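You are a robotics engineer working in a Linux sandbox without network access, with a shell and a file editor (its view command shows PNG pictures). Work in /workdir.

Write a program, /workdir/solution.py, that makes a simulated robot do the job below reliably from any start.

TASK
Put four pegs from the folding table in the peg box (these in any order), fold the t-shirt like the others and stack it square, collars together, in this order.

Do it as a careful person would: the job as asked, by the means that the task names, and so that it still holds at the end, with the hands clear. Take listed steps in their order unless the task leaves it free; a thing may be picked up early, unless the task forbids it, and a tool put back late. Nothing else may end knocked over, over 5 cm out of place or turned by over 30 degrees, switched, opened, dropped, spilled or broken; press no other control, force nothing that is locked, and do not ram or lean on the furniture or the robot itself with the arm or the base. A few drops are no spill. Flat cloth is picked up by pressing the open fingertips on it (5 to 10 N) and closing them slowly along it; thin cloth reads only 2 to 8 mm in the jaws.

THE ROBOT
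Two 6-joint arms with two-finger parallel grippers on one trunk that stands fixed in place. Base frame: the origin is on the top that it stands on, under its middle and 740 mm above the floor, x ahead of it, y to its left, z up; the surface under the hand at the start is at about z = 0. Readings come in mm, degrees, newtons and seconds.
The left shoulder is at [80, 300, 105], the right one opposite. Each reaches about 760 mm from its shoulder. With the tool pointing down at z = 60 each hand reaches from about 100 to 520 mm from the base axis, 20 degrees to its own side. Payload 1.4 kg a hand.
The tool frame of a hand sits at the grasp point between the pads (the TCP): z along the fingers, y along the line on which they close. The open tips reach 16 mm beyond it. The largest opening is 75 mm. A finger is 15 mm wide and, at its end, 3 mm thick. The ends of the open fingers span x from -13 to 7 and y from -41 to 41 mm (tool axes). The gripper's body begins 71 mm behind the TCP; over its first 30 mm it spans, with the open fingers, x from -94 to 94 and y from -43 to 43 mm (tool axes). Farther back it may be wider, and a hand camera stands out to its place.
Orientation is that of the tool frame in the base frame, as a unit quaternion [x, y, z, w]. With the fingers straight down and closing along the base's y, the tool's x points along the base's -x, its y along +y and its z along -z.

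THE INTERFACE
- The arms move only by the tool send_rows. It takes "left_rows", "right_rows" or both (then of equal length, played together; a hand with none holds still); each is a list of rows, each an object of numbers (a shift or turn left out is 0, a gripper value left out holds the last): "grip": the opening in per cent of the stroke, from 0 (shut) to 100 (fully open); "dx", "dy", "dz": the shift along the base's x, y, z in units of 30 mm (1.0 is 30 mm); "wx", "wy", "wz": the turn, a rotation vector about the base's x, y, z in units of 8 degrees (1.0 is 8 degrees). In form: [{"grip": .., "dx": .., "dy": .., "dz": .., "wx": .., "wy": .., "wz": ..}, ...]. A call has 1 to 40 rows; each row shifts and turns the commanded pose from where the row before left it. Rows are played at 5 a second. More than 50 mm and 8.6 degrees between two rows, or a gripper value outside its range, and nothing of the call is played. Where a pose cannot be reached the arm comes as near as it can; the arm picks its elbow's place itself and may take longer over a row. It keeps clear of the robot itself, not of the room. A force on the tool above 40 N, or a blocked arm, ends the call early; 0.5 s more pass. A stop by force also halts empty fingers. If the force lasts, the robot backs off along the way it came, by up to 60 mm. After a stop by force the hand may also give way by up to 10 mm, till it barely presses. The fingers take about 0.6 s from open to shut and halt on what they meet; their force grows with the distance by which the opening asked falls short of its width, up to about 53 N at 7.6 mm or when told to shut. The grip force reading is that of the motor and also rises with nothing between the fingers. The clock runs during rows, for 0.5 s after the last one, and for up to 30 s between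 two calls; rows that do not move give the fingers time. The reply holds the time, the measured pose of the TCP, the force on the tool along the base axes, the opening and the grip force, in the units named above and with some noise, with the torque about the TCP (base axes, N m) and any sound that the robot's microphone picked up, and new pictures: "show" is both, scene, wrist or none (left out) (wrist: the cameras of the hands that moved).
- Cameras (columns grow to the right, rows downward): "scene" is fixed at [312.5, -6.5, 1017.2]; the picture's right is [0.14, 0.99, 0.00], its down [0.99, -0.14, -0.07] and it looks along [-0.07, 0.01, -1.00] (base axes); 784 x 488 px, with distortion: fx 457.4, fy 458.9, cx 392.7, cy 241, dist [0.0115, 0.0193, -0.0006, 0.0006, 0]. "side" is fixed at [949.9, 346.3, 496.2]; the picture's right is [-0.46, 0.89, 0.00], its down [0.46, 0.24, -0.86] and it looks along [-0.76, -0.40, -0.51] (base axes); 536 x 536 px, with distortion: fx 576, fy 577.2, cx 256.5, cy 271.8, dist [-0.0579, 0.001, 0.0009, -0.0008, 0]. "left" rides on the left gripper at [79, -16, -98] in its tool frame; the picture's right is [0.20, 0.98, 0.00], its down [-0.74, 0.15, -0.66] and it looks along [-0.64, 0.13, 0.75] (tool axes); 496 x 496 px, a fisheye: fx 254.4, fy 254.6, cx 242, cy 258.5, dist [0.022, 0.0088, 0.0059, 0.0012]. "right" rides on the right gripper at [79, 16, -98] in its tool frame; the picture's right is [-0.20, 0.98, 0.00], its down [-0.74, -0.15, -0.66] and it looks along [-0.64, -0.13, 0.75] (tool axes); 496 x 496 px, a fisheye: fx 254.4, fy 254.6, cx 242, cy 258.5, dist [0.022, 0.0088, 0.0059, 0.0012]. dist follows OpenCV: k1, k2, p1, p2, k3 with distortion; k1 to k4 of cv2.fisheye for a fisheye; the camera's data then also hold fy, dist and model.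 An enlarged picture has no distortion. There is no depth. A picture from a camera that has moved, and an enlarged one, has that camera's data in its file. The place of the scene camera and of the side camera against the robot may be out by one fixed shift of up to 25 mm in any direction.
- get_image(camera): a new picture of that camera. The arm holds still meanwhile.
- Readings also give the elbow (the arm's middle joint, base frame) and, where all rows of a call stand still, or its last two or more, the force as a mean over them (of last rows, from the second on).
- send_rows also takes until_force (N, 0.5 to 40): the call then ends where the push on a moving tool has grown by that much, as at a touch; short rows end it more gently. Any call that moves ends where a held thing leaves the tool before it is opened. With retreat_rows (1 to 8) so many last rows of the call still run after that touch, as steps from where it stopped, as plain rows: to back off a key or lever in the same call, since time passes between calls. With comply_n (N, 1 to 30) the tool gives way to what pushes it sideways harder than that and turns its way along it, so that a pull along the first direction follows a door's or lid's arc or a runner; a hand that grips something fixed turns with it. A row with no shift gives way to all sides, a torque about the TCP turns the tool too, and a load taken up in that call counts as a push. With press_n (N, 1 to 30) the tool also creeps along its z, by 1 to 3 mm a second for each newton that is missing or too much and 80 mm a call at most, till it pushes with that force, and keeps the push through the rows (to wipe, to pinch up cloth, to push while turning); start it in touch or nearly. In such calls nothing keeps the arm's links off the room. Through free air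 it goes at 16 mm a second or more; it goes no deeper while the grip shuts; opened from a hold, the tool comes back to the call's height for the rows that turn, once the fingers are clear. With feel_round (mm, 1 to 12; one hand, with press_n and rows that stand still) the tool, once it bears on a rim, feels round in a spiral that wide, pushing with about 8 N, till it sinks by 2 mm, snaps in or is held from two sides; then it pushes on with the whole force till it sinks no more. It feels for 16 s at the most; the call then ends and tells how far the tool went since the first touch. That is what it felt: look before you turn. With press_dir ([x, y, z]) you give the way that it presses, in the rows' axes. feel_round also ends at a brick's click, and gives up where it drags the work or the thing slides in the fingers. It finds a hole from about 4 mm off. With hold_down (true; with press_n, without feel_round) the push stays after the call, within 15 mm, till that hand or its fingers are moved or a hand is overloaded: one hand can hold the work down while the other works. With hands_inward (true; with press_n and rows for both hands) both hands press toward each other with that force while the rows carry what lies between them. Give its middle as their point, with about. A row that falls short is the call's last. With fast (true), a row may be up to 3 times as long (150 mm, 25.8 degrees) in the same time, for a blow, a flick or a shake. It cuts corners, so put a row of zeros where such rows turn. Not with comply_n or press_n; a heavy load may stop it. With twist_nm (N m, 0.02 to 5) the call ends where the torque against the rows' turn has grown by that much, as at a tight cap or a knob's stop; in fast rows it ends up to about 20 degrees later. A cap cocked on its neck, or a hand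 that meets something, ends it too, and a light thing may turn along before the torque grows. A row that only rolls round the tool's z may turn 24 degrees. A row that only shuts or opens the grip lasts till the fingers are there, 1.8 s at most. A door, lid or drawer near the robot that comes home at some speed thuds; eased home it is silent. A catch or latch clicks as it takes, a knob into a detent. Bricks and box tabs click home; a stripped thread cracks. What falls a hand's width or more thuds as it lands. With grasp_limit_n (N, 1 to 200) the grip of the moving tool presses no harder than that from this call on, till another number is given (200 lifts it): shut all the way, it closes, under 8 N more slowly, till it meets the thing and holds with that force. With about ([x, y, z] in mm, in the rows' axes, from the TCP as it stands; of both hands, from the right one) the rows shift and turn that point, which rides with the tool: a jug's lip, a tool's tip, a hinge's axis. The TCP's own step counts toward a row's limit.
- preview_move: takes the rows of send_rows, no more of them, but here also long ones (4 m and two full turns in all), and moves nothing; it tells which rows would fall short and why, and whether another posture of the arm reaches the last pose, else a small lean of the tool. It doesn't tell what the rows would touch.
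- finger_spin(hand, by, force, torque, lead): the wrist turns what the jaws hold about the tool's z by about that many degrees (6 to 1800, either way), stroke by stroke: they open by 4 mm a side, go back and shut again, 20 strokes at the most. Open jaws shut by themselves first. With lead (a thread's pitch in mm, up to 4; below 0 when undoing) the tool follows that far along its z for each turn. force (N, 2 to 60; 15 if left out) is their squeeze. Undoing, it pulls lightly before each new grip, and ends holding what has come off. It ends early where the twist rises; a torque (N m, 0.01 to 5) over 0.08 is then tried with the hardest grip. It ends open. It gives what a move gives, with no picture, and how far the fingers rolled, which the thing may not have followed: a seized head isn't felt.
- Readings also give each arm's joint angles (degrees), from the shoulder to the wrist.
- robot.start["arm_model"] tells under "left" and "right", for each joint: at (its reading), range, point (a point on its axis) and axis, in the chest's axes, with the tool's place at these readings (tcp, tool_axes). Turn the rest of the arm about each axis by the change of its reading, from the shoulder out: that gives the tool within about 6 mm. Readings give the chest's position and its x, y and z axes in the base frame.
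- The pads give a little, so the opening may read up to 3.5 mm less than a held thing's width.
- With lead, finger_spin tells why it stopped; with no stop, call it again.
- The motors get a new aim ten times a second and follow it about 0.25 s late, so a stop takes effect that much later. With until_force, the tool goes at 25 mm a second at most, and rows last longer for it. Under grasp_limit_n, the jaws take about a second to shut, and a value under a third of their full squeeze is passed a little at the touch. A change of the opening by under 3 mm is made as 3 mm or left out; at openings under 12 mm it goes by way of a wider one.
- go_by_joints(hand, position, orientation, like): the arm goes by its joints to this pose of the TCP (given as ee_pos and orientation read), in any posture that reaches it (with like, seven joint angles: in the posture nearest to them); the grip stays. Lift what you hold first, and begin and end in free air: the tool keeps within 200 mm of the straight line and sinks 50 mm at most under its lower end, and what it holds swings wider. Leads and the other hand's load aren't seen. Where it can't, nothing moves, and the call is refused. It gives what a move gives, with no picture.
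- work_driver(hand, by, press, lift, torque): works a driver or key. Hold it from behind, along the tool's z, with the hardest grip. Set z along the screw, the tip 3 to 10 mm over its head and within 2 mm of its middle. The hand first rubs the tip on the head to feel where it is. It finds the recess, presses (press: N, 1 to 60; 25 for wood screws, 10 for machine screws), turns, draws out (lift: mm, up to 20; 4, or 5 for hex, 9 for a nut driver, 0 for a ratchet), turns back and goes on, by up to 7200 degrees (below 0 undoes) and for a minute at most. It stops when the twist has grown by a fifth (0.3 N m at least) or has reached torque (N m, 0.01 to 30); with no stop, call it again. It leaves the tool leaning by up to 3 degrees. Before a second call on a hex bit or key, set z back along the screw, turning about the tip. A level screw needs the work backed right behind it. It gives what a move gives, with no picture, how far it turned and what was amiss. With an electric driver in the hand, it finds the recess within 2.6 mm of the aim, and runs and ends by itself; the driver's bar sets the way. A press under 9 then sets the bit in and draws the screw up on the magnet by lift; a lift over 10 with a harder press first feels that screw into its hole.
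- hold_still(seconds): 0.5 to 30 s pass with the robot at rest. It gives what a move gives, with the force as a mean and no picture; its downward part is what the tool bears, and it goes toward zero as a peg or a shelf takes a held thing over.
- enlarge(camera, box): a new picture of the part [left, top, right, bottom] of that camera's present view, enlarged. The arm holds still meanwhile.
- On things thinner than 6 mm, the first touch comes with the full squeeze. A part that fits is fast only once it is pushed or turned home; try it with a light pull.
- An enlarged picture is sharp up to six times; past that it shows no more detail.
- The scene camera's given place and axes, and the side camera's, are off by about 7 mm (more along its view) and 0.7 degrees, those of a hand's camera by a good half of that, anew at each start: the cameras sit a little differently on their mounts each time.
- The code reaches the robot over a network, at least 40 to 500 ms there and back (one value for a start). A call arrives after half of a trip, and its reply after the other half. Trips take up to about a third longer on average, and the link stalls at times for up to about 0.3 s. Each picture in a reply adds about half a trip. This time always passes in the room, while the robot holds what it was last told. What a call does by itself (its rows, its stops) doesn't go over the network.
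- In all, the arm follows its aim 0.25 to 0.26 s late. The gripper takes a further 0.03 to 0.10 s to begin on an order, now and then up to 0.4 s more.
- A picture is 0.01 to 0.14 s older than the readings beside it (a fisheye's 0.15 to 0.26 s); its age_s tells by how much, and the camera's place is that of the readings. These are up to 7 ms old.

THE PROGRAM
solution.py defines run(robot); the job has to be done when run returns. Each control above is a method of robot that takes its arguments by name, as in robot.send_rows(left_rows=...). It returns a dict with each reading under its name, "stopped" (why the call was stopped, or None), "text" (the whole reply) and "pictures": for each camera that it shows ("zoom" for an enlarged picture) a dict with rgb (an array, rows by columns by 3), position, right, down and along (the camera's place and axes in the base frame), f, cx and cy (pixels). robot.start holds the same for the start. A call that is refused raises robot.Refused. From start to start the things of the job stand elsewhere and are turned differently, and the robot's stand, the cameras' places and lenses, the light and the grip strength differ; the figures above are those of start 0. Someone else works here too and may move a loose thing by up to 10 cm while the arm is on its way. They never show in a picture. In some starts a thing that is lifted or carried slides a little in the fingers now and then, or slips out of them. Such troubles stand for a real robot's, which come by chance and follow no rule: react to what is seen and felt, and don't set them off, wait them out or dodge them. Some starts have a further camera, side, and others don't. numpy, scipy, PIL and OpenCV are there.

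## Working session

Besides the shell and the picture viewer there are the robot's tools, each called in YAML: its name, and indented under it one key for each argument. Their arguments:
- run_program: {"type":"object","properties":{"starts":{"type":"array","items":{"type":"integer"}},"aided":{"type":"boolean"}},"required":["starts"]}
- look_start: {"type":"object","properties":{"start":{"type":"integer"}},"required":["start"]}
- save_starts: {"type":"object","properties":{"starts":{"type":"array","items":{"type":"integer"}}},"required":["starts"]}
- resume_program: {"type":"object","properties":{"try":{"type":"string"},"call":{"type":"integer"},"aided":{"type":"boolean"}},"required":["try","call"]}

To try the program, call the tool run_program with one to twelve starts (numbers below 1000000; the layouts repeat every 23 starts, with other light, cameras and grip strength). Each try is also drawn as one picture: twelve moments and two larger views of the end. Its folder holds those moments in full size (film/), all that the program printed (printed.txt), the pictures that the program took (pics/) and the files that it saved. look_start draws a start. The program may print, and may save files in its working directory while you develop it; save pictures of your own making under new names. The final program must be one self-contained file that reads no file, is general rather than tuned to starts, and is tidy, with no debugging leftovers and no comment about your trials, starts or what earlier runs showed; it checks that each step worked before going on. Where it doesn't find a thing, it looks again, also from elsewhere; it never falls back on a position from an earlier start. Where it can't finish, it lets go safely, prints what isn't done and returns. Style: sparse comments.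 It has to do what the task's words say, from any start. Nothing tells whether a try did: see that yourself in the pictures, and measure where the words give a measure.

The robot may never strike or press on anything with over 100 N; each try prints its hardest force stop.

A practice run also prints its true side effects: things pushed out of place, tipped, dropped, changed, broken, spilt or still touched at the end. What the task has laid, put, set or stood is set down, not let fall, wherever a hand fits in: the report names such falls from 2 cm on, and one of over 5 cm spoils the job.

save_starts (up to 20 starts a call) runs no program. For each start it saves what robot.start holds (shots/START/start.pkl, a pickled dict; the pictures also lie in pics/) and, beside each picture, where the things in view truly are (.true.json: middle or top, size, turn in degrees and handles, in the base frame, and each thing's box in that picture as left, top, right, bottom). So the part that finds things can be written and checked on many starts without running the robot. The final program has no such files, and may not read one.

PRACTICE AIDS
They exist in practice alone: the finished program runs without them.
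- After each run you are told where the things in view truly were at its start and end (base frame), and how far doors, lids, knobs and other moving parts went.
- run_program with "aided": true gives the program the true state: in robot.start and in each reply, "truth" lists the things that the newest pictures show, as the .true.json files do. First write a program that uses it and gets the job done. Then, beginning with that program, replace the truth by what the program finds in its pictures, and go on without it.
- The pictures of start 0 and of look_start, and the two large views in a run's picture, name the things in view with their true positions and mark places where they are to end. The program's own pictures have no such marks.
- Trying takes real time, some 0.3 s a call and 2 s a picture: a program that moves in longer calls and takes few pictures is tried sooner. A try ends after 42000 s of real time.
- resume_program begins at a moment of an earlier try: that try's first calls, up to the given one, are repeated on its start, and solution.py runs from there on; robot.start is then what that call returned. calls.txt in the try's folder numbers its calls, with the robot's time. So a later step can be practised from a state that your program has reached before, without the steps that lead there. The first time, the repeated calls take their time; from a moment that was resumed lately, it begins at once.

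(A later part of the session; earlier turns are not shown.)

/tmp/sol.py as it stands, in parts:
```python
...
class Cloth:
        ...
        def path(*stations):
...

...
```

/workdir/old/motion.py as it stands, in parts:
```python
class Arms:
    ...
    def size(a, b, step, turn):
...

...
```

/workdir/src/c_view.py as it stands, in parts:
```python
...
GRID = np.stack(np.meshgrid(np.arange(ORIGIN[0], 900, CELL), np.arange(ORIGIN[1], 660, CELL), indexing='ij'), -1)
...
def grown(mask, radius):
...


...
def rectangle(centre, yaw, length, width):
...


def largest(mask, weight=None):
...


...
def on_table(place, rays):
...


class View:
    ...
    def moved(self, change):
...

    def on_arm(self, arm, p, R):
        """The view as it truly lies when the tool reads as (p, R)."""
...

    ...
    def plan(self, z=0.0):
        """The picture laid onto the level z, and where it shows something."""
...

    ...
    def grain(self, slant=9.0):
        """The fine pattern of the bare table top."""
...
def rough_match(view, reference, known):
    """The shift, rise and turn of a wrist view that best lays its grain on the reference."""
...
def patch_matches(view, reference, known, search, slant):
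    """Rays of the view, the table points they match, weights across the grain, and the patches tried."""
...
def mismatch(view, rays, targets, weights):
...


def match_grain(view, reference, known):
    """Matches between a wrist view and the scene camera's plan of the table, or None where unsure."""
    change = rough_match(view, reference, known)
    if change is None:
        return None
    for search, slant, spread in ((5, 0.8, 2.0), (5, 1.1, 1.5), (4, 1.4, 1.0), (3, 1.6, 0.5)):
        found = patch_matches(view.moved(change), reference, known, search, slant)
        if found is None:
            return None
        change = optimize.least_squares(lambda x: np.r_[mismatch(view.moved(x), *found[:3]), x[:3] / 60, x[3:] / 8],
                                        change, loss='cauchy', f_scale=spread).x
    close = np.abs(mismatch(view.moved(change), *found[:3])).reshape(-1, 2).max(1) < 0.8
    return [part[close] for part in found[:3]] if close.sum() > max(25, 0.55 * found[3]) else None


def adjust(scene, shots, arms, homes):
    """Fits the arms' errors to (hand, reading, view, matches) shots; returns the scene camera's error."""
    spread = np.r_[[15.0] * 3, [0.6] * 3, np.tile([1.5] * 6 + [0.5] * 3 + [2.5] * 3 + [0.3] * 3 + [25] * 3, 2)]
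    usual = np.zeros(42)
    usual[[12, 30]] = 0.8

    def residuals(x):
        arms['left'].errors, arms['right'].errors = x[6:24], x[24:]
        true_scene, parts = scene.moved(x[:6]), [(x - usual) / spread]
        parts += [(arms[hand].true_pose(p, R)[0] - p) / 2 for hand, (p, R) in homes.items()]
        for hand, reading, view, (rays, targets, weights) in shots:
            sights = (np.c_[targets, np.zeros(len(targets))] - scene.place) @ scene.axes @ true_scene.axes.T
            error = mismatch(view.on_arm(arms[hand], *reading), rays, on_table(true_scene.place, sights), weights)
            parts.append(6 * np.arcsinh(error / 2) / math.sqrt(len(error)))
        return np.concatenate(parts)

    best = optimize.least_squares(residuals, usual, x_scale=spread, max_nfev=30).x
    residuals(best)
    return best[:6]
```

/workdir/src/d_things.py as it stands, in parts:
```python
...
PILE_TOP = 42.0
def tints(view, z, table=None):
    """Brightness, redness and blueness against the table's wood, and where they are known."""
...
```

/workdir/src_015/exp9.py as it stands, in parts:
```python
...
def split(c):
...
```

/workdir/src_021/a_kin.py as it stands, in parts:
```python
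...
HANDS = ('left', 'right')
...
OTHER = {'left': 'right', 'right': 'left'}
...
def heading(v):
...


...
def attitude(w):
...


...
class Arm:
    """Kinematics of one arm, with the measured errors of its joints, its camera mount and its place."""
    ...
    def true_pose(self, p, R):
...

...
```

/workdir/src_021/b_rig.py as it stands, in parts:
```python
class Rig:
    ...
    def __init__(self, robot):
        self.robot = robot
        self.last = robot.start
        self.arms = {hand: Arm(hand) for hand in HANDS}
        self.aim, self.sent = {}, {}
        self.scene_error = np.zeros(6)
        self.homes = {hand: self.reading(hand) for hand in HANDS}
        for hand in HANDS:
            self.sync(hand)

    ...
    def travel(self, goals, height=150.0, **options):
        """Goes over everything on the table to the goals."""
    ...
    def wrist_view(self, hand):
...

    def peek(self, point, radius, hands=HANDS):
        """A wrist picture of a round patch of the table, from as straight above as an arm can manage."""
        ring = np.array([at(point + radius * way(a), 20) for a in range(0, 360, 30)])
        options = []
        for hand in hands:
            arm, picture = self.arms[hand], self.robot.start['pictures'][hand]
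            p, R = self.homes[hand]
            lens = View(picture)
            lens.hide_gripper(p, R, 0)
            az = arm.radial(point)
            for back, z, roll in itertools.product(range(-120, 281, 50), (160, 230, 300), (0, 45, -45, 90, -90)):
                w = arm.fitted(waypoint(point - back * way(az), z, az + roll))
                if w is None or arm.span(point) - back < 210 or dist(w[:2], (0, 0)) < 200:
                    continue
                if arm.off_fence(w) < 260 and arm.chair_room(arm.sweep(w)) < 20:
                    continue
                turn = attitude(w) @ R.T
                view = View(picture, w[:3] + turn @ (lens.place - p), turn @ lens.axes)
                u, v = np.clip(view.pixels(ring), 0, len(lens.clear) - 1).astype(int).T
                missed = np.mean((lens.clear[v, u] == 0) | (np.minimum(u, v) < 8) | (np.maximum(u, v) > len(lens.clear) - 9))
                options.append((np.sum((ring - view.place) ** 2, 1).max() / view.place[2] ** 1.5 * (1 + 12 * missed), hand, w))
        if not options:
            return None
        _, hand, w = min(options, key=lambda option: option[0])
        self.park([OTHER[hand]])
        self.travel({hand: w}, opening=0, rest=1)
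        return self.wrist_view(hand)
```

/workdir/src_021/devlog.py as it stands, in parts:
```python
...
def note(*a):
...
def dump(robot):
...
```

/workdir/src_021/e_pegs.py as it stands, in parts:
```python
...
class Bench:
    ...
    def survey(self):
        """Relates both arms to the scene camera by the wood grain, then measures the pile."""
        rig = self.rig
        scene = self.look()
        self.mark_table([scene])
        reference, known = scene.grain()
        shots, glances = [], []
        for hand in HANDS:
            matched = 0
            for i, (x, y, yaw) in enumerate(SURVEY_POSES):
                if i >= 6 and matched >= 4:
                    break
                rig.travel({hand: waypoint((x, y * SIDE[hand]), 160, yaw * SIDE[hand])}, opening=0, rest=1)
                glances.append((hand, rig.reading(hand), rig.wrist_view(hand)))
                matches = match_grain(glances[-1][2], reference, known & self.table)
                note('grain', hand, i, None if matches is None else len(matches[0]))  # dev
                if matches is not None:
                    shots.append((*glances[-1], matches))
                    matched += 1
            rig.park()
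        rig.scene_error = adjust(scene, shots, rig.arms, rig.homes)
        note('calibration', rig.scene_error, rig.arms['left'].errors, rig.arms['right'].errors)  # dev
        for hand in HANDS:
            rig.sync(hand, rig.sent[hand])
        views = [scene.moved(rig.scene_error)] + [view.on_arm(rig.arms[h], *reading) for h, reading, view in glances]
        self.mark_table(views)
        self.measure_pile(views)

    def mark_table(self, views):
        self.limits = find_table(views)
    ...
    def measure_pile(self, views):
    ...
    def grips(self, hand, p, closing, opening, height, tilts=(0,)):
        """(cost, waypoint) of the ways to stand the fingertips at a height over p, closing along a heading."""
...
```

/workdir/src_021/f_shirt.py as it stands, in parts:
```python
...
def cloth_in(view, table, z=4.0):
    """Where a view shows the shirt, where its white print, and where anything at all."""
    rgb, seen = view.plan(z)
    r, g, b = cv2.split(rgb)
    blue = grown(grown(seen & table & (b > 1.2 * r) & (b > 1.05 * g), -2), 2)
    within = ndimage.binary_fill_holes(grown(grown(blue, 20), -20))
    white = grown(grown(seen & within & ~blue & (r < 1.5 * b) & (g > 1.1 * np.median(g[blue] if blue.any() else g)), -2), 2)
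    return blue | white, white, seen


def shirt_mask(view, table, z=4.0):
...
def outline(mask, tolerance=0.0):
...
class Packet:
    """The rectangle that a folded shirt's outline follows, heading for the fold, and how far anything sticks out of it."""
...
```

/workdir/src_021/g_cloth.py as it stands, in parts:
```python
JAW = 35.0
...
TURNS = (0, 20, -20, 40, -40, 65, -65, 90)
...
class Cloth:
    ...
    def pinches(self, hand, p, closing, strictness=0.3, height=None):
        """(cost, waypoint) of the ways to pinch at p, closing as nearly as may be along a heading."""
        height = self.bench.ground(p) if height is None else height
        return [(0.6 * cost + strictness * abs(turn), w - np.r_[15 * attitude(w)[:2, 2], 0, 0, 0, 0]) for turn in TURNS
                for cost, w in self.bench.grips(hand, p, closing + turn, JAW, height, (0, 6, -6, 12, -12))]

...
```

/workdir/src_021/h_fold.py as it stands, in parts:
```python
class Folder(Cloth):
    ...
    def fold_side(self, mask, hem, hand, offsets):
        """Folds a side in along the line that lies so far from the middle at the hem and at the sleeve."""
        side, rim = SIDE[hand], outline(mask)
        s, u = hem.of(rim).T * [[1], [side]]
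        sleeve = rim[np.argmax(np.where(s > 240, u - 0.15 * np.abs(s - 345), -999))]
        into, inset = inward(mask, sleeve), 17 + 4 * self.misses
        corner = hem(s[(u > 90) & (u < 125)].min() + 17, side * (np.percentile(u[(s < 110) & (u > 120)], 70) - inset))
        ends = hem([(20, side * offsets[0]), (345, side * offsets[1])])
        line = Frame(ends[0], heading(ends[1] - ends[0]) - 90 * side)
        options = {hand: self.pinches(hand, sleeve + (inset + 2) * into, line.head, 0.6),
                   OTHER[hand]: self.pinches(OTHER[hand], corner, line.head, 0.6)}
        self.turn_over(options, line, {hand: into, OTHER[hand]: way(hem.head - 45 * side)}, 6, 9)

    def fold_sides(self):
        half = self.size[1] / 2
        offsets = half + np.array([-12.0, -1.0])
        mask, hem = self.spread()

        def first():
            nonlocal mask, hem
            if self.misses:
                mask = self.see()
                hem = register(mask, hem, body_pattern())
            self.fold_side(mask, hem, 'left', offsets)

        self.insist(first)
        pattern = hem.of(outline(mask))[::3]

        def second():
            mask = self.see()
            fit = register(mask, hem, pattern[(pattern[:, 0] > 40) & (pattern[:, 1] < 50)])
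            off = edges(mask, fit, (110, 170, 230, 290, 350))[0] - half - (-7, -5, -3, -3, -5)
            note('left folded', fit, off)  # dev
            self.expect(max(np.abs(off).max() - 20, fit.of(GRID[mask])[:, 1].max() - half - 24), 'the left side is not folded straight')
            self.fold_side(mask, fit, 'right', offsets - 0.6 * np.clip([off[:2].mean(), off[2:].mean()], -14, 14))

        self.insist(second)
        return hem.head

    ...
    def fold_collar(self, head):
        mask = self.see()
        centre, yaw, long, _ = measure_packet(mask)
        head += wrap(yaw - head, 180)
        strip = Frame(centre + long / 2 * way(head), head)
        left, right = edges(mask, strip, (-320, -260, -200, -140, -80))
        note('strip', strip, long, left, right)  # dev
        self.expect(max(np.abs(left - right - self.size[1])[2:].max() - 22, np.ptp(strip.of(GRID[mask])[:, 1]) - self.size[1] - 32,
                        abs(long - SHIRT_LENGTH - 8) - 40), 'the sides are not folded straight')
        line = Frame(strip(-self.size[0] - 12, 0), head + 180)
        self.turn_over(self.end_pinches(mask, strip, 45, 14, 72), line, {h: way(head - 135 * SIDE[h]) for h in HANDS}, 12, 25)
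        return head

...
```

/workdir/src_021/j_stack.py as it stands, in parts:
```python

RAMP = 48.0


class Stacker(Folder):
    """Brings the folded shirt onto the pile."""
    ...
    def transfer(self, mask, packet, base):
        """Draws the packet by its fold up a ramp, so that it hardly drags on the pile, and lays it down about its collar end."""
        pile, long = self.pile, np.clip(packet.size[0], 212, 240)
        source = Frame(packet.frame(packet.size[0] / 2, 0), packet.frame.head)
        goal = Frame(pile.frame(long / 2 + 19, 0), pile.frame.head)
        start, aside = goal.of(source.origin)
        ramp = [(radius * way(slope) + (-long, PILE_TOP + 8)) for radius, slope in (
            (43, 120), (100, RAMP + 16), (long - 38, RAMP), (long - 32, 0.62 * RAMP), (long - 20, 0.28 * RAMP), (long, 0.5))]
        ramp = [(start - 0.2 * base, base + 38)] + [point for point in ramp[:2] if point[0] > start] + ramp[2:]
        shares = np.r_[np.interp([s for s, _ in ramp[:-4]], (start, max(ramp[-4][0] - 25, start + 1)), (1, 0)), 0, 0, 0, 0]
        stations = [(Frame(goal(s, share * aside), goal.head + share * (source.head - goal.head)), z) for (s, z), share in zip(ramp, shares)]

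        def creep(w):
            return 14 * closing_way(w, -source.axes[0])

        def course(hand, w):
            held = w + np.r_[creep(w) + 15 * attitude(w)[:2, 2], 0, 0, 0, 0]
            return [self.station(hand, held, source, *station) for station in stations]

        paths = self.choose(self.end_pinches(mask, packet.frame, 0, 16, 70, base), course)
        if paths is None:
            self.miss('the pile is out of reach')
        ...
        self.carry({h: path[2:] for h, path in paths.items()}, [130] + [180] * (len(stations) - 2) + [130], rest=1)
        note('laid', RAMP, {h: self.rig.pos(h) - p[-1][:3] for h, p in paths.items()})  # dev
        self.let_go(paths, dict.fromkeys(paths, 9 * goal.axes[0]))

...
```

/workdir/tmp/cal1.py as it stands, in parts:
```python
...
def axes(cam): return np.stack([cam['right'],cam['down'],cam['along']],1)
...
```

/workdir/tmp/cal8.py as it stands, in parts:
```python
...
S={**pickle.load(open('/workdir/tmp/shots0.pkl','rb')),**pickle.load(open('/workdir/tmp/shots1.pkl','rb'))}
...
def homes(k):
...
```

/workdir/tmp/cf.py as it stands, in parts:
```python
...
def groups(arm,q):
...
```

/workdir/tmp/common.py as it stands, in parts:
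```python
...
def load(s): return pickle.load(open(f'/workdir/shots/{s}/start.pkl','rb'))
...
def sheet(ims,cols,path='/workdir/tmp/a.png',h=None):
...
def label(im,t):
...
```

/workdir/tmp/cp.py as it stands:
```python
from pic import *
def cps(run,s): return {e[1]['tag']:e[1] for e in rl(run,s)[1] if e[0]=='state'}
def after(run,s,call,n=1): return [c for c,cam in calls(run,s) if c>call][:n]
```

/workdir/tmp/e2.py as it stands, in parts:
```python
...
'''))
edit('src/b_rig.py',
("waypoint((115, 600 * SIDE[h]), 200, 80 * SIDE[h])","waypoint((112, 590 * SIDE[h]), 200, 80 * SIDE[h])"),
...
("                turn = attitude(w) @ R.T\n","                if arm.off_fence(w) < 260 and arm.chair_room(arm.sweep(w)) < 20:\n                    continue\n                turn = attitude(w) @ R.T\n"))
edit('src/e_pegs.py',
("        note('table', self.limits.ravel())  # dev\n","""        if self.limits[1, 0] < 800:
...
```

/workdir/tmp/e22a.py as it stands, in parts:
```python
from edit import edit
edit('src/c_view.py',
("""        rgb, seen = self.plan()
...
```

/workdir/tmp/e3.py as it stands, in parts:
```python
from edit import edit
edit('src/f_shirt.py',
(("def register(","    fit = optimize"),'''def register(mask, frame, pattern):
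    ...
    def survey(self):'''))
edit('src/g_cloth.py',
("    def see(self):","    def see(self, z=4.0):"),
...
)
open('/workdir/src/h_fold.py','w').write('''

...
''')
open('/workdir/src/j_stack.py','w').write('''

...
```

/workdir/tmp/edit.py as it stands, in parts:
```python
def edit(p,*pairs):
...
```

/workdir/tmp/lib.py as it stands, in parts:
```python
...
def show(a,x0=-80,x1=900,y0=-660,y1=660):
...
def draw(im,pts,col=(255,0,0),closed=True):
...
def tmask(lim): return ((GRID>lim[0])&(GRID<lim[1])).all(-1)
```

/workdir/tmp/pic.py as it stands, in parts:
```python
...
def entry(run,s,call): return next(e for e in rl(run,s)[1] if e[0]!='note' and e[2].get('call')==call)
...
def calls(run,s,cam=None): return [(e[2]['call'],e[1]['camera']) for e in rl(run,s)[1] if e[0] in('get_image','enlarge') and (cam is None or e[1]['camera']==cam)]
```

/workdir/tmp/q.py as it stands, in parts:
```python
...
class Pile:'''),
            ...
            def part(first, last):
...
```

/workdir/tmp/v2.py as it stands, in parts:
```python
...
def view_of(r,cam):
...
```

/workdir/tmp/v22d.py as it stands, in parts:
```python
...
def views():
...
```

```bash
cd /workdir; cat > tmp/e22b.py <<'E'
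from edit import edit
edit('src/c_view.py',
(("def match_grain(","def adjust("),'''def fine_match(view, reference, known, change):
    """From a first guess, the change of a wrist view's pose that lays its grain on the reference, and the matches; else None."""
    for search, slant, spread in ((5, 0.8, 2.0), (5, 1.1, 1.5), (4, 1.4, 1.0), (3, 1.6, 0.5)):
        found = None if change is None else patch_matches(view.moved(change), reference, known, search, slant)
        if found is None:
            return None
        change = optimize.least_squares(lambda x: np.r_[mismatch(view.moved(x), *found[:3]), x[:3] / 60, x[3:] / 8],
                                        change, loss='cauchy', f_scale=spread).x
    close = np.abs(mismatch(view.moved(change), *found[:3])).reshape(-1, 2).max(1) < 0.8
    return (change, [part[close] for part in found[:3]]) if close.sum() > max(25, 0.55 * found[3]) else None


def match_grain(view, reference, known):
    return fine_match(view, reference, known, rough_match(view, reference, known))


def anchored(view, reference, known):
    """A wrist view with its pose corrected by the grain, where enough of that shows."""
    match = fine_match(view, reference, known, np.zeros(6)) or match_grain(view, reference, known)
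    return view.moved(match[0]) if match and len(match[1][0]) > 40 else view


'''),
(("def adjust(",None),'''def adjust(scene, shots, arms, homes):
    """Fits the arms' errors to (hand, reading, view, matches) shots; returns the misfit left and the scene camera's error."""
    spread = np.r_[[15.0] * 3, [0.6] * 3, np.tile([1.5] * 6 + [0.5] * 3 + [2.5] * 3 + [0.3] * 3 + [25] * 3, 2)]
    usual = np.zeros(42)
    usual[[12, 30]] = 0.8

    def errors(x):
        arms['left'].errors, arms['right'].errors = x[6:24], x[24:]
        true_scene = scene.moved(x[:6])
        for hand, reading, view, (rays, targets, weights) in shots:
            sights = (np.c_[targets, np.zeros(len(targets))] - scene.place) @ scene.axes @ true_scene.axes.T
            yield mismatch(view.on_arm(arms[hand], *reading), rays, on_table(true_scene.place, sights), weights)

    def residuals(x):
        parts = [6 * np.arcsinh(error / 2) / math.sqrt(len(error)) for error in errors(x)]
        parts += [(arms[hand].true_pose(p, R)[0] - p) / 2 for hand, (p, R) in homes.items()]
        return np.concatenate(parts + [(x - usual) / spread])

    best = optimize.least_squares(residuals, usual, x_scale=spread, max_nfev=30).x
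    return sum(np.mean(error ** 2) for error in errors(best)) / max(len(shots), 1), best[:6]


def calibrate(scene, shots, arms, homes):
    """Adjusts the arms, leaving out a shot that is at odds with the others; returns the scene camera's error."""
    if adjust(scene, shots, arms, homes)[0] > 0.5:
        shots = min((shots[:i] + shots[i + 1:] for i in range(len(shots))), key=lambda some: adjust(scene, some, arms, homes)[0])
    return adjust(scene, shots, arms, homes)[1]
'''))
edit('src/e_pegs.py',
("""                matches = match_grain(glances[-1][2], reference, known & self.table)
                note('grain', hand, i, None if matches is None else len(matches[0]))  # dev
                if matches is not None:
                    shots.append((*glances[-1], matches))
""","""                match = match_grain(glances[-1][2], reference, known & self.table)
                note('grain', hand, i, match and len(match[1][0]))  # dev
                if match:
                    shots.append((*glances[-1], match[1]))
"""),
("if i >= 6 and matched >= 4:","if i >= 6 and matched >= 5:"),
("rig.scene_error = adjust(scene, shots, rig.arms, rig.homes)","rig.scene_error = calibrate(scene, shots, rig.arms, rig.homes)"),
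("""        self.mark_table(views)
        self.measure_pile(views)""","""        self.mark_table(views)
        reference, known = views[0].grain()
        rig.grain = reference, known & self.table
        self.measure_pile(views)"""))
edit('src/b_rig.py',
("        self.scene_error = np.zeros(6)\n","        self.scene_error, self.grain = np.zeros(6), None\n"),
("""        self.travel({hand: w}, opening=0, rest=1)
        return self.wrist_view(hand)""","""        self.travel({hand: w}, opening=0, rest=1)
        return anchored(self.wrist_view(hand), *self.grain)"""))
E
python3 tmp/e22b.py; cat > tmp/cal12.py <<'E'
from cal8 import *
for k in [('021',126),('021',134),('018',73),('019',96),('018',88)]:
    arms={h:Arm(h) for h in HANDS}; print(k,round(adjust(*S[k],arms,homes(k))[0],2),calibrate(*S[k],arms,homes(k)).round(1))
E
python3 tmp/cal12.py; cat tmp/v21a.py; grep -n -E "^(on pile|packet|showing|pile at|CHECKPOINT|TRUTH|laid|left |push|  #[0-9]+ .*(get_image|enlarge))" runs/021_start135/log.txt | sed -n '/CHECKPOINT slid/,$p' | cut -c1-210 | head -50
```

```text
('021', 126) 0.84 [20.8 -2.5 -3.9  0.5  0.8 -0.2]
('021', 134) 0.33 [25.9 10.7  3.3  0.2  1.2 -0.9]
('018', 73) 0.28 [  7.1   7.6 -12.7   0.1   2.1  -0.7]
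('019', 96) 0.36 [26.1 11.4 -0.8  0.6  1.8 -0.5]
('018', 88) 0.34 [ 7.1  3.2  3.2  0.1  1.6 -0.2]
from cp import *
import sys
run=sys.argv[1]; ims=[]
for s in map(int,sys.argv[2:]):
    L=rl(run,s)[1]; row=[]
    for e in L:
        if e[0]=='note' and e[1][0]=='TRUTH' and e[1][1] in('packet','on pile','final'):
            k=e[1][2]; T=e[1][3]; c=[t[1] for t in T if t[0].startswith('blue')][0]
            kk=[q for q,cam in calls(run,s) if q<=k][-1]; box=(c[0]-160,c[0]+160,c[1]-160,c[1]+160)
            im=top(run,s,kk,box,c[2]+2,1.28)
            for t in T:
                if t[0].startswith('folded y') and e[1][1]!='packet':
                    q=rectangle(np.array(t[1][:2]),t[2]-90,229,189); cv2.polylines(im,[(np.c_[box[3]-q[:,1],box[1]-q[:,0]]/1.28).astype(np.int32)],True,(255,255,255),1)
            row.append(im)
    row=row[-3:]; ims+=row+[ims[0]*0 if ims else row[0]*0]*(3-len(row))
sheet(ims,6)
541:CHECKPOINT slid 280 7193
542:  #281 t=None +4s enlarge scene  1.13 times; it has an f, cx and cy of its own
545:packet [[195.8, 1.8], 2.64] [234.7, 194.0] 6.64 0.95 [0.2, 0.9, -1.1]
555:laid 61.0 {'left': [-1.4, -1.1, 1.8], 'right': [-3.2, -1.1, 4.0]}
558:  #290 t=None +3s enlarge scene  1.13 times; it has an f, cx and cy of its own
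561:packet [[447.6, 53.9], -2.39] [196.4, 218.0] 7.45 0.91 [1.1, -7.8, 6.8]
562:  #291 t=None +3s get_image scene 
564:showing None
565:on pile [[448.3, 44.7], 0.51] [-0.7, 9.2] -2.89 10.83 30.43
567:  #293 t=None +2s get_image left 
569:TRUTH on pile 293 [['blue t-shi', [482.0, 50.0, 57.0], None], ['folded yel', [449.0, 43.0, 31.0], 89.0], ['folded red', [440.0, 53.0, 10.0], 85.0]]
572:  #295 t=None +4s get_image scene 
574:pile at [446.6, 53.4] 90.57 227.83 202.48 [[448.3, 44.7], 0.51]
575:TRUTH pile [[446.6, 53.4], 0.57] []
576:CHECKPOINT stacked 295 7534
577:  #296 t=None +5s get_image scene 
579:pile at [446.6, 53.4] 90.57 227.83 202.48 [[448.3, 44.7], 0.51]
580:TRUTH pile [[448.3, 44.7], 0.51] []
581:left 321.08
584:push right 90.0 9.0 21.75 145.0 [[448.3, 44.7], 0.51] [[397.8, 180.6], 22.26] [468.5, -61.9, 17.2, -89.2, -0.2, 22.0] [437.8, 92.4, 11.6, -73.4, -8.3, 20.4]
589:pushed [0.4, -6.4, 3.3] -2.31
592:  #303 t=None +4s get_image scene 
594:pile at [440.4, 188.0] 93.46 230.01 223.54 [[397.8, 180.6], 22.26]
595:TRUTH pile [[442.6, 179.3], 3.4] []
596:left 190.32
599:push left 90.0 9.0 21.75 145.0 [[442.6, 179.3], 3.4] [[385.3, 312.5], 25.15] [466.0, 74.9, 17.5, -88.4, 7.5, 17.2] [429.7, 226.4, 19.5, -70.6, -9.3, 19.9]
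604:pushed [0.5, -5.9, -1.1] 1.3
607:  #310 t=None +4s get_image scene 
610:  #312 t=None +3s get_image left 
613:  #314 t=None +3s get_image left 
615:pile at [423.2, 325.6] 20.9 244.12 224.42 [[385.3, 312.5], 25.15]
616:TRUTH pile [[427.8, 318.0], 20.84] [['y', [402.0, 309.0, 31.0], 18.0], ['r', [389.0, 309.0, 10.0], 14.0]]
617:left 62.57
620:push left 90.0 9.0 0.0 145.0 [[427.8, 318.0], 20.84] [[355.7, 443.8], 20.84] [469.8, 220.3, 18.6, -70.4, -2.9, 19.7] [380.6, 349.7, 20.7, -50.3, -7.8, 20.6]
627:pushed [3.5, -6.9, -0.6] 2.91
630:  #322 t=None +3s get_image scene 
633:  #324 t=None +3s get_image left 
637:  #327 t=None +3s get_image right 
639:pile at [360.0, 454.1] 31.58 256.07 223.31 [[355.7, 443.8], 20.84]
640:TRUTH pile [[366.0, 447.5], 31.52] [['y', [343.0, 426.0, 31.0], 28.0], ['r', [331.0, 432.0, 10.0], 24.0]]
641:left 60.27
650:push left 270.0 -9.0 -28.5 95.0 [[366.0, 447.5], 31.52] [[379.7, 353.5], 3.02] [340.0, 553.0, 18.9, 161.8, 4.2, -6.8] [397.5, 448.1, 19.1, 143.4, 0.4, -8.0]
656:pushed [2.3, 9.9, -1.4] 1.09
659:  #341 t=None +3s get_image scene 
662:  #343 t=None +2s get_image left 
666:  #346 t=None +3s get_image right 
668:pile at [374.5, 380.5] 7.92 268.53 229.72 [[379.7, 353.5], 3.02]
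671:  #349 t=None +2s get_image left 
673:pile at [366.9, 364.9] 180.86 238.55 217.51 [[379.7, 353.5], 3.02]
674:TRUTH pile [[368.6, 356.1], 0.8] [['y', [344.0, 359.0, 31.0], -1.0], ['r', [334.0, 370.0, 10.0], -4.0]]
```

```bash
cd /workdir; python3 tmp/v21a.py 021 117 124 125 127 130 131 132 134 135 137; for s in 117 124 125 127 130 131 132 134 135 137; do echo $s $(grep -E "^(RAMP|TRUTH on pile)" runs/021_start$s/log.txt | sed 's/folded//g;s/blue t-shi/b/;s/TRUTH on pile//' | tr -d "'" | tr '\n' ' ' | sed 's/\.0//g;s/, /,/g'); done
```

```text
117 RAMP 46 250 [[b,[538,34,56],None],[ yel,[514,29,31],91],[ red,[504,33,10],88]] 298 [[b,[534,452,56],None],[ yel,[510,446,31],89],[ red,[499,453,10],86]]
124 RAMP 56 223 [[b,[490,1,54],None],[ yel,[470,-1,31],86],[ red,[460,5,10],84]] 296 [[b,[441,441,54],None],[ yel,[423,434,31],99],[ red,[409,427,10],96]]
125 RAMP 41 305 [[b,[513,9,54],None],[ yel,[503,7,31],82],[ red,[498,9,10],77]] 373 [[b,[704,-129,54],None],[ yel,[704,-119,31],-22],[ red,[699,-115,10],-28]]
127 RAMP 61 238 [[b,[512,-7,54],None],[ yel,[483,-13,31],96],[ red,[470,-18,10],93]] 330 [[b,[499,423,53],None],[ yel,[468,415,31],98],[ red,[446,415,10],95]]
130 RAMP 41 312 [[b,[521,38,54],None],[ yel,[498,36,31],98],[ red,[485,31,10],95]] 377 [[b,[471,467,54],None],[ yel,[449,458,31],113],[ red,[438,455,10],109]]
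131 RAMP 51 259 [[b,[507,39,55],None],[ yel,[497,33,31],99],[ red,[485,26,10],97]] 296 [[b,[448,439,55],None],[ yel,[437,435,31],93],[ red,[424,434,10],90]]
132 RAMP 46 219 [[b,[550,-5,55],None],[ yel,[514,-6,31],94],[ red,[501,-9,10],92]] 255 [[b,[481,425,54],None],[ yel,[448,413,31],112],[ red,[436,408,10],109]]
134 RAMP 56 268 [[b,[530,-39,56],None],[ yel,[511,-40,31],90],[ red,[503,-34,10],87]] 317 [[b,[722,-160,56],None],[ yel,[716,-139,31],14],[ red,[712,-127,10],11]]
135 RAMP 61 293 [[b,[482,50,57],None],[ yel,[449,43,31],89],[ red,[440,53,10],85]] 360 [[b,[379,365,56],None],[ yel,[344,359,31],89],[ red,[334,370,10],86]]
137 RAMP 36 335 [[b,[488,-21,55],None],[ yel,[472,-18,31],82],[ red,[469,-11,10],81]] 365 [[b,[678,-98,55],None],[ yel,[670,-85,31],34],[ red,[673,-83,10],33]]
```

View /workdir/tmp/a.png

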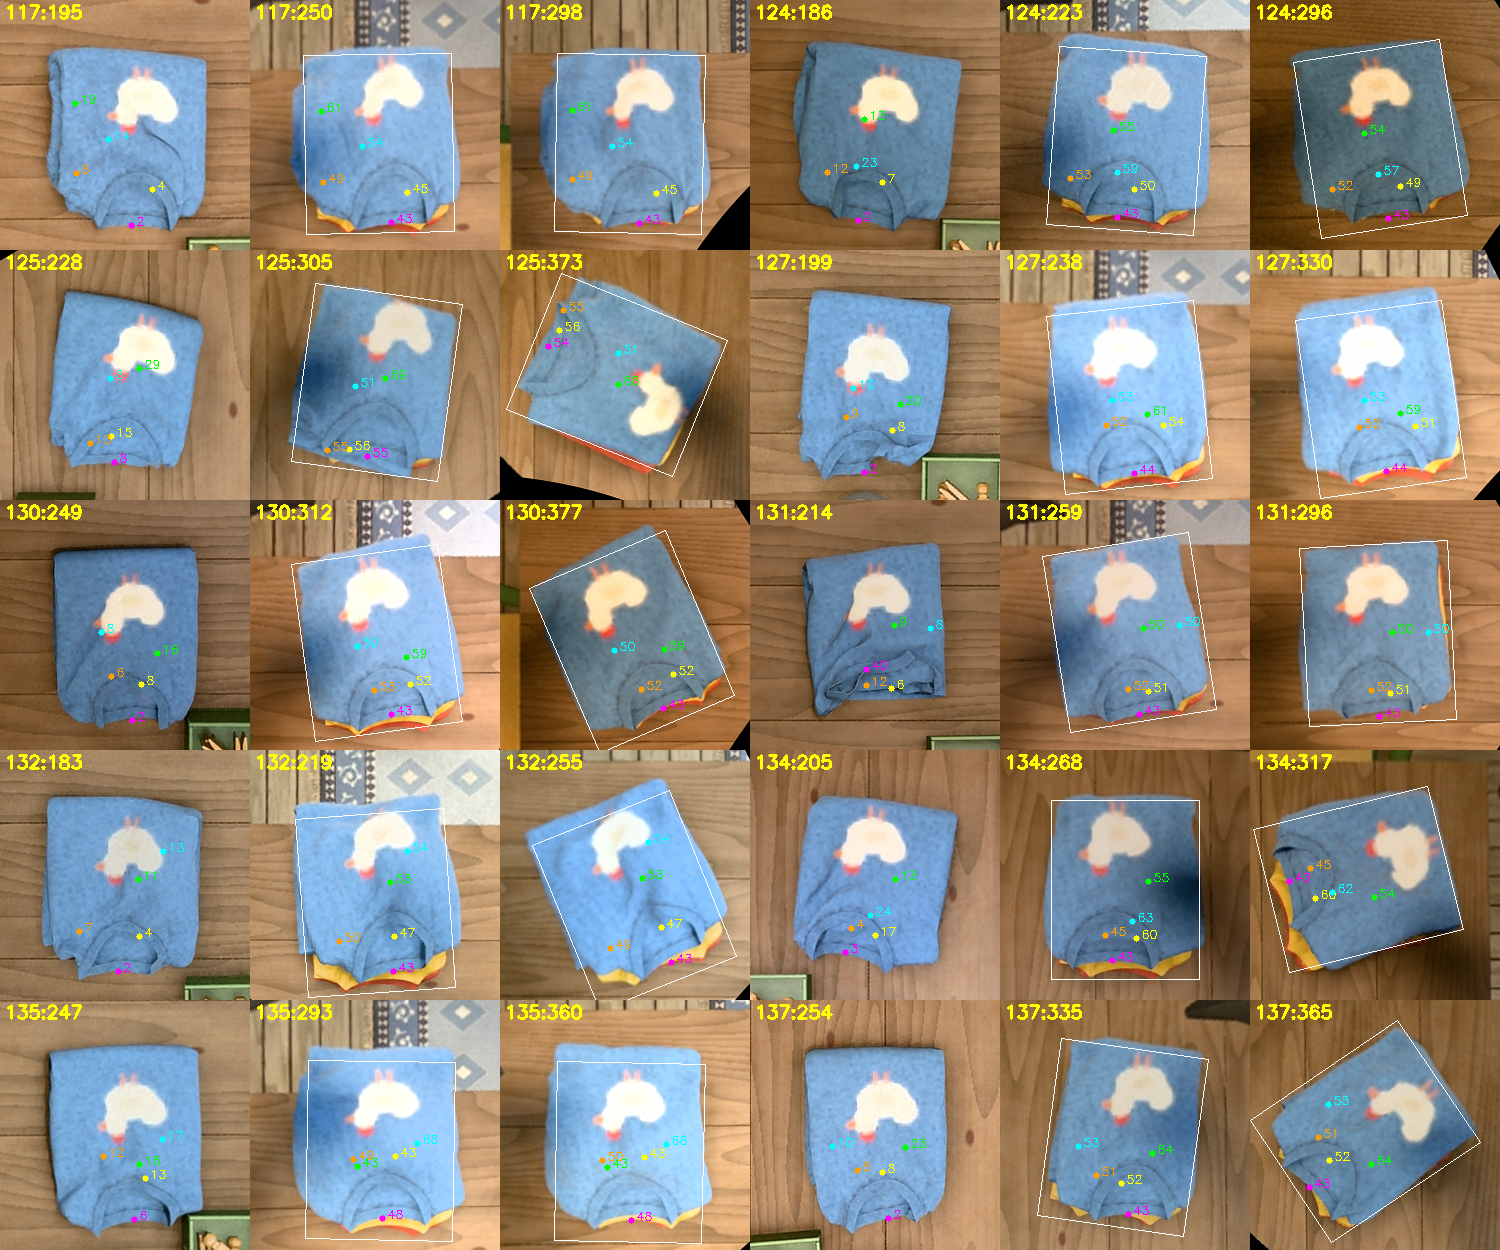

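```bash
cd /workdir; python3 - <<'E'
import re,glob,numpy as np,ast
for f in sorted(glob.glob('runs/021_*/log.txt')+glob.glob('runs/019_*/log.txt')):
    L=open(f).read().split('\n'); out=[]; tag=''
    for l in L:
        if l.startswith('left folded'): out.append('L'+str(np.round(ast.literal_eval(l[l.rindex('['):])).astype(int).tolist()).replace(' ',''))
        if l.startswith('strip'):
            a=re.findall(r'\[([-\d., ]+)\]',l); le,ri=np.array(eval(a[-2])),np.array(eval(a[-1])); out.append('S'+str((le-ri).round().astype(int).tolist()).replace(' ','')+'c'+str(((le+ri)/2).round().astype(int).tolist()).replace(' ',''))
        if l.startswith('CHECKPOINT'): tag=l.split()[1][:2]
        if l.startswith('laid'): tag='PILE'
        if l.startswith('packet') and tag in('sl','PILE','fi'):
            m=re.search(r'\] \[([\d.]+), ([\d.]+)\] ([\d.]+)',l); out.append(f'{tag[0]}{float(m[1]):.0f}x{float(m[2]):.0f}+{float(m[3]):.0f}')
    if out: print(f[5:17].replace('_start',':').split('/')[0],*out[-5:])
E
```

```text
019:100 L[-5,-8,-9,-6,-4] S[173,178,183,188,195]c[0,-1,-2,0,0] s228x191+7 P203x188+10
019:105 L[20,18,20,14,12] S[184,186,188,185,185]c[-1,1,3,0,-3] s233x194+6 P214x200+4 f209x204+6
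019:106 L[13,10,7,5,6] L[-3,-6,-7,-8,-3] S[180,182,182,184,188]c[-1,1,1,1,-1] s232x196+4 P199x196+4
019:110 L[0,0,1,3,9] S[175,177,185,187,197]c[2,3,2,3,2] s228x196+7 P223x206+8 f225x208+14
019:112 L[-3,-5,-8,-6,-1] S[168,178,182,186,192]c[2,0,1,3,1] s223x198+4 P234x196+5
019:113 L[1,-4,-4,-4,1] S[185,188,194,198,203]c[-1,0,0,0,0] s224x211+5 P231x211+2 f228x207+5
019:92 L[3,-4,-8,-9,-5] S[190,186,179,181,185]c[0,1,2,2,-1] s246x196+5 P243x196+7 f242x197+6
019:93 S[186,193,191,191,199]c[0,-1,1,-1,0] L[3,0,1,1,2] S[176,180,185,188,190]c[1,1,1,2,-1] s248x202+9 P211x204+10
019:95 L[-6,-1,2,7,15] S[174,179,182,186,190]c[2,3,3,2,0] s228x187+6 P222x194+7 f220x188+15
019:96 L[-2,-6,-8,-6,-5] S[166,170,172,173,175]c[-1,-2,-2,0,-2] s224x180+2 P214x177+5 f212x182+11
019:98 L[0,-3,-5,-6,-3] S[168,170,172,173,179]c[1,2,2,2,1] s202x177+4 P213x174+7
019:99 L[-2,-6,-8,-9,-5] S[168,173,178,180,187]c[2,4,3,3,1] s232x183+4 P219x186+6 f216x190+7
021:117 L[-12,2,6,5,9] S[164,182,186,186,188]c[-1,4,3,-1,-3] s228x201+3 P231x206+8 f230x211+7
021:120 L[4,1,-1,2,8]
021:124 L[0,0,0,1,6] S[182,185,187,189,196]c[1,2,3,3,1] s226x205+4 P228x213+4 f222x139+43
021:125 L[15,14,14,15,19] S[173,175,176,177,178]c[0,-1,0,0,-2] s217x183+6 P221x197+14 f205x191+18
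021:127 L[-7,-8,-11,-8,-3] S[166,169,169,174,180]c[-2,0,-1,-1,-1] s235x182+7 P235x199+4 f232x196+4
021:130 L[7,6,2,3,6] S[172,172,174,176,182]c[1,1,2,1,0] s228x185+5 P225x193+5 f228x193+3
021:131 L[-4,-5,-10,-7,-4] S[169,171,171,174,175]c[1,-1,-1,0,0] s196x176+9 P224x187+2 f220x178+12
021:132 L[4,2,0,2,7] S[179,183,183,185,189]c[1,0,0,1,0] s230x200+6 P228x208+5 f227x204+5
021:134 L[-11,-15,-16,-10,-6] S[166,170,175,184,190]c[1,-1,-1,1,0] s213x191+4 P217x199+4 f210x196+15
021:135 L[2,3,2,8,13] S[180,182,183,187,197]c[1,3,3,2,0] s235x194+7 P196x218+7 f236x203+15
021:137 L[0,0,2,4,10] S[162,164,168,170,172]c[0,2,2,1,0] s229x180+7 P222x186+6 f225x183+9
```

```bash
cd /workdir; cat > tmp/v22i.py <<'E'
from state import *
import glob,re,sys
def new_cloth(view, table, z=4.0):
    rgb, seen = view.plan(z)
    r, g, b = cv2.split(rgb)
    _, red, blue, _ = tints(view, z, table)
    tinged = seen & ((b > 1.2 * r) & (b > 1.05 * g) | (blue - red > 1.05) & (blue > 0.5) & (b > r))
    blue = grown(grown(tinged & table, -2), 2)
    within = ndimage.binary_fill_holes(grown(grown(blue, 20), -20))
    white = grown(grown(seen & within & ~blue & (r < 1.5 * b) & (g > 1.1 * np.median(g[blue] if blue.any() else g)), -2), 2)
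    return blue | white, white, seen
ims=[]; D=sorted(glob.glob('/workdir/runs/01[89]_start*')+glob.glob('/workdir/runs/021_start*'))[int(sys.argv[1])::2]
for d in D:
    run,s=re.search(r'(\d+)_start(\d+)',d).groups(); s=int(s); txt=open(d+'/log.txt').read(); T=tmask(np.array(eval(re.findall(r'\ntable (.*)',txt)[-1])).reshape(2,2))
    C=[c for c in calls(run,s) if c[0]>28 and c[1]!='side']; pick=[]
    for cam in('scene','left','right'):
        q=[c for c in C if c[1]==cam]; pick+=q[::max(1,len(q)//4)][:5]+q[-2:]
    best=None
    for call,cam in pick:
        e=entry(run,s,call); v=view_of(e[2],cam); v.picture=dict(v.picture,rgb=v.picture['rgb'])
        a=ndimage.binary_fill_holes(largest(cloth_in(v,T)[0])); b=ndimage.binary_fill_holes(largest(new_cloth(v,T)[0])); n=(grown(a^b,-2)).sum()
        if b.sum()>3000 and n>60 and (best is None or n>best[0]): best=(n,call,cam,v,a,b)
    if best:
        n,call,cam,v,a,b=best; im=np.clip(v.plan(4)[0],0,255).astype(np.uint8); draw(im,outline(b),(0,255,0))
        if a.any(): draw(im,outline(a))
        c=np.clip(GRID[b].mean(0),(160,-420),(660,420)); ims.append(label(show(im,c[0]-238,c[0]+238,c[1]-238,c[1]+238),f'{s}:{call}{cam[0]}'))
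    rl.cache_clear()
pickle.dump(ims,open(f'/workdir/tmp/ims{sys.argv[1]}.pkl','wb'))
E
export OMP_NUM_THREADS=1; (python3 tmp/v22i.py 0 &  python3 tmp/v22i.py 1; wait); python3 - <<'E'
import sys; sys.path.insert(0,'tmp')
from common import *
ims=sum((pickle.load(open(f'tmp/ims{i}.pkl','rb')) for i in (0,1)),[]); print(len(ims)); sheet(ims,6,h=238)
E
```

```text
4
```

View /workdir/tmp/a.png

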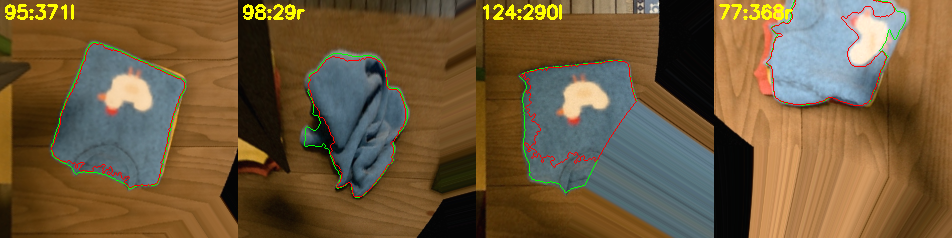

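```bash
cd /workdir; cat > tmp/e22c.py <<'E'
from edit import edit
edit('src/f_shirt.py',
("""    blue = grown(grown(seen & table & (b > 1.2 * r) & (b > 1.05 * g), -2), 2)
""","""    _, redness, blueness, _ = tints(view, z, table)
    tinged = seen & ((b > 1.2 * r) & (b > 1.05 * g) | (blueness - redness > 1.05) & (blueness > 0.5) & (b > 0.9 * r))
    blue = tinged & table
    if z > PILE_TOP and blue.any():
        blue |= tinged & grown(table, 45) & (b / r > np.median((b / r)[blue]) ** 0.7)
    blue = grown(grown(blue, -2), 2)
"""))
edit('src/g_cloth.py',
("""        return [(0.6 * cost + strictness * abs(turn), w - np.r_[15 * attitude(w)[:2, 2], 0, 0, 0, 0]) for turn in TURNS
                for cost, w in self.bench.grips(hand, p, closing + turn, JAW, height, (0, 6, -6, 12, -12))]""",
"""        return [(0.6 * cost + strictness * abs(turn) + 4 * abs(tilt), w - np.r_[15 * attitude(w)[:2, 2], 0, 0, 0, 0])
                for turn, tilt in itertools.product(TURNS, (0, 6, -6, 12, -12))
                for cost, w in self.bench.grips(hand, p, closing + turn, JAW, height, (tilt,))]"""),
('''"""(cost, waypoint) of the ways to pinch at p, closing as nearly as may be along a heading."""''',
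 '''"""(cost, waypoint) of the ways to pinch at p, closing as nearly as may be along a heading, best with both fingertips down."""'''))
edit('src/h_fold.py',
("self.pinches(OTHER[hand], corner, line.head, 0.6)","self.pinches(OTHER[hand], corner, line.head, 0.4)"),
("offsets = half + np.array([-12.0, -1.0])","offsets = half + np.array([-13.5, -6.0])"),
("- half - (-7, -5, -3, -3, -5)","- half + 9"),
("np.abs(left - right - self.size[1])[2:].max() - 22","np.abs(left - right - self.size[1] + 7)[2:].max() - 22"))
edit('src/j_stack.py',
("\n\nRAMP = 48.0\n",""),
("long / 2 + 19","long / 2 + 9"),
("(43, 120), (100, RAMP + 16), (long - 38, RAMP), (long - 32, 0.62 * RAMP), (long - 20, 0.28 * RAMP), (long, 0.5))]","(43, 120), (100, 58), (long - 38, 42), (long - 32, 26), (long - 20, 12), (long, 0.5))]"),
("note('laid', RAMP, ","note('laid', "))
E
python3 tmp/e22c.py; cat > tmp/v22j.py <<'E'
from state import *
import re,lib
lib.note=lambda *a:None
ims=[]
for s,call in ((117,250),(124,223),(135,290),(135,293),(127,238),(130,312),(132,219),(131,259),(124,296),(117,247),(132,216),(127,235)):
    run='021'; txt=open(f'/workdir/runs/{run}_start{s}/log.txt').read(); T=tmask(np.array(eval(re.findall(r'\ntable (.*)',txt)[-1])).reshape(2,2))
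    call=[c for c in calls(run,s) if c[0]<=call][-1][0]
    e=entry(run,s,call); v=view_of(e[2],e[1]['camera']); v.picture=dict(v.picture,rgb=v.picture['rgb']); m=shirt_mask(v,T,48.)
    im=np.clip(v.plan(48)[0],0,255).astype(np.uint8); draw(im,outline(m),(0,255,0)); P=Packet(m,0); draw(im,rectangle(P.frame.origin,P.frame.head,*P.size)); c=P.frame.origin
    ims.append(label(show(im,c[0]-170,c[0]+170,c[1]-170,c[1]+170),f'{s}:{call} {P.size.round().astype(int)}'))
sheet(ims,6,h=250)
E
python3 tmp/v22j.py; python3 tmp/v22d.py | grep -v -E "'018', 82|'019', 100"
```

```text
('018', 72, 36, 'left') err [31. 18.] 3 226 187 span 320 lean 27 slant 0.18 [210. 139.  18.]
('019', 112, 244, 'left') err [27. 12.] 12 286 224 span 454 lean 33 slant 0.22 [258. 232. 175.]
('021', 117, 207, 'left') err [36. -6.] 9 299 276 span 487 lean 36 slant 0.32 [258. 212. 118.]
('021', 117, 216, 'left') err [39.  2.] 20 314 229 span 491 lean 39 slant 0.25 [259. 218. 126.]
('021', 125, 259, 'left') err [-2.  7.] 1 201 182 span 521 lean 45 slant 0.31 [238. 195. 119.]
('021', 126, 41, 'left') err [-45.   7.] 1 195 153 span 580 lean 54 slant 0.63 [258. 211. 131.]
scene 28 err [ 4.  8. 11.] l [219. 221. 225.] w [181. 183. 187.]
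near 60 err [ 7. 14. 65.] l [218. 222. 342.] w [181. 185. 244.]
mid 37 err [ 5. 42. 47.] l [216. 220. 338.] w [180. 183. 240.]
far 45 err [ 5. 25. 46.] l [215. 219. 245.] w [178. 180. 185.]
```

View /workdir/tmp/a.png

```text
The path /workdir/tmp/a.png does not exist. Please provide a valid path.
```

```bash
cd /workdir; python3 tmp/v22j.py
```

```text
(no output)
```

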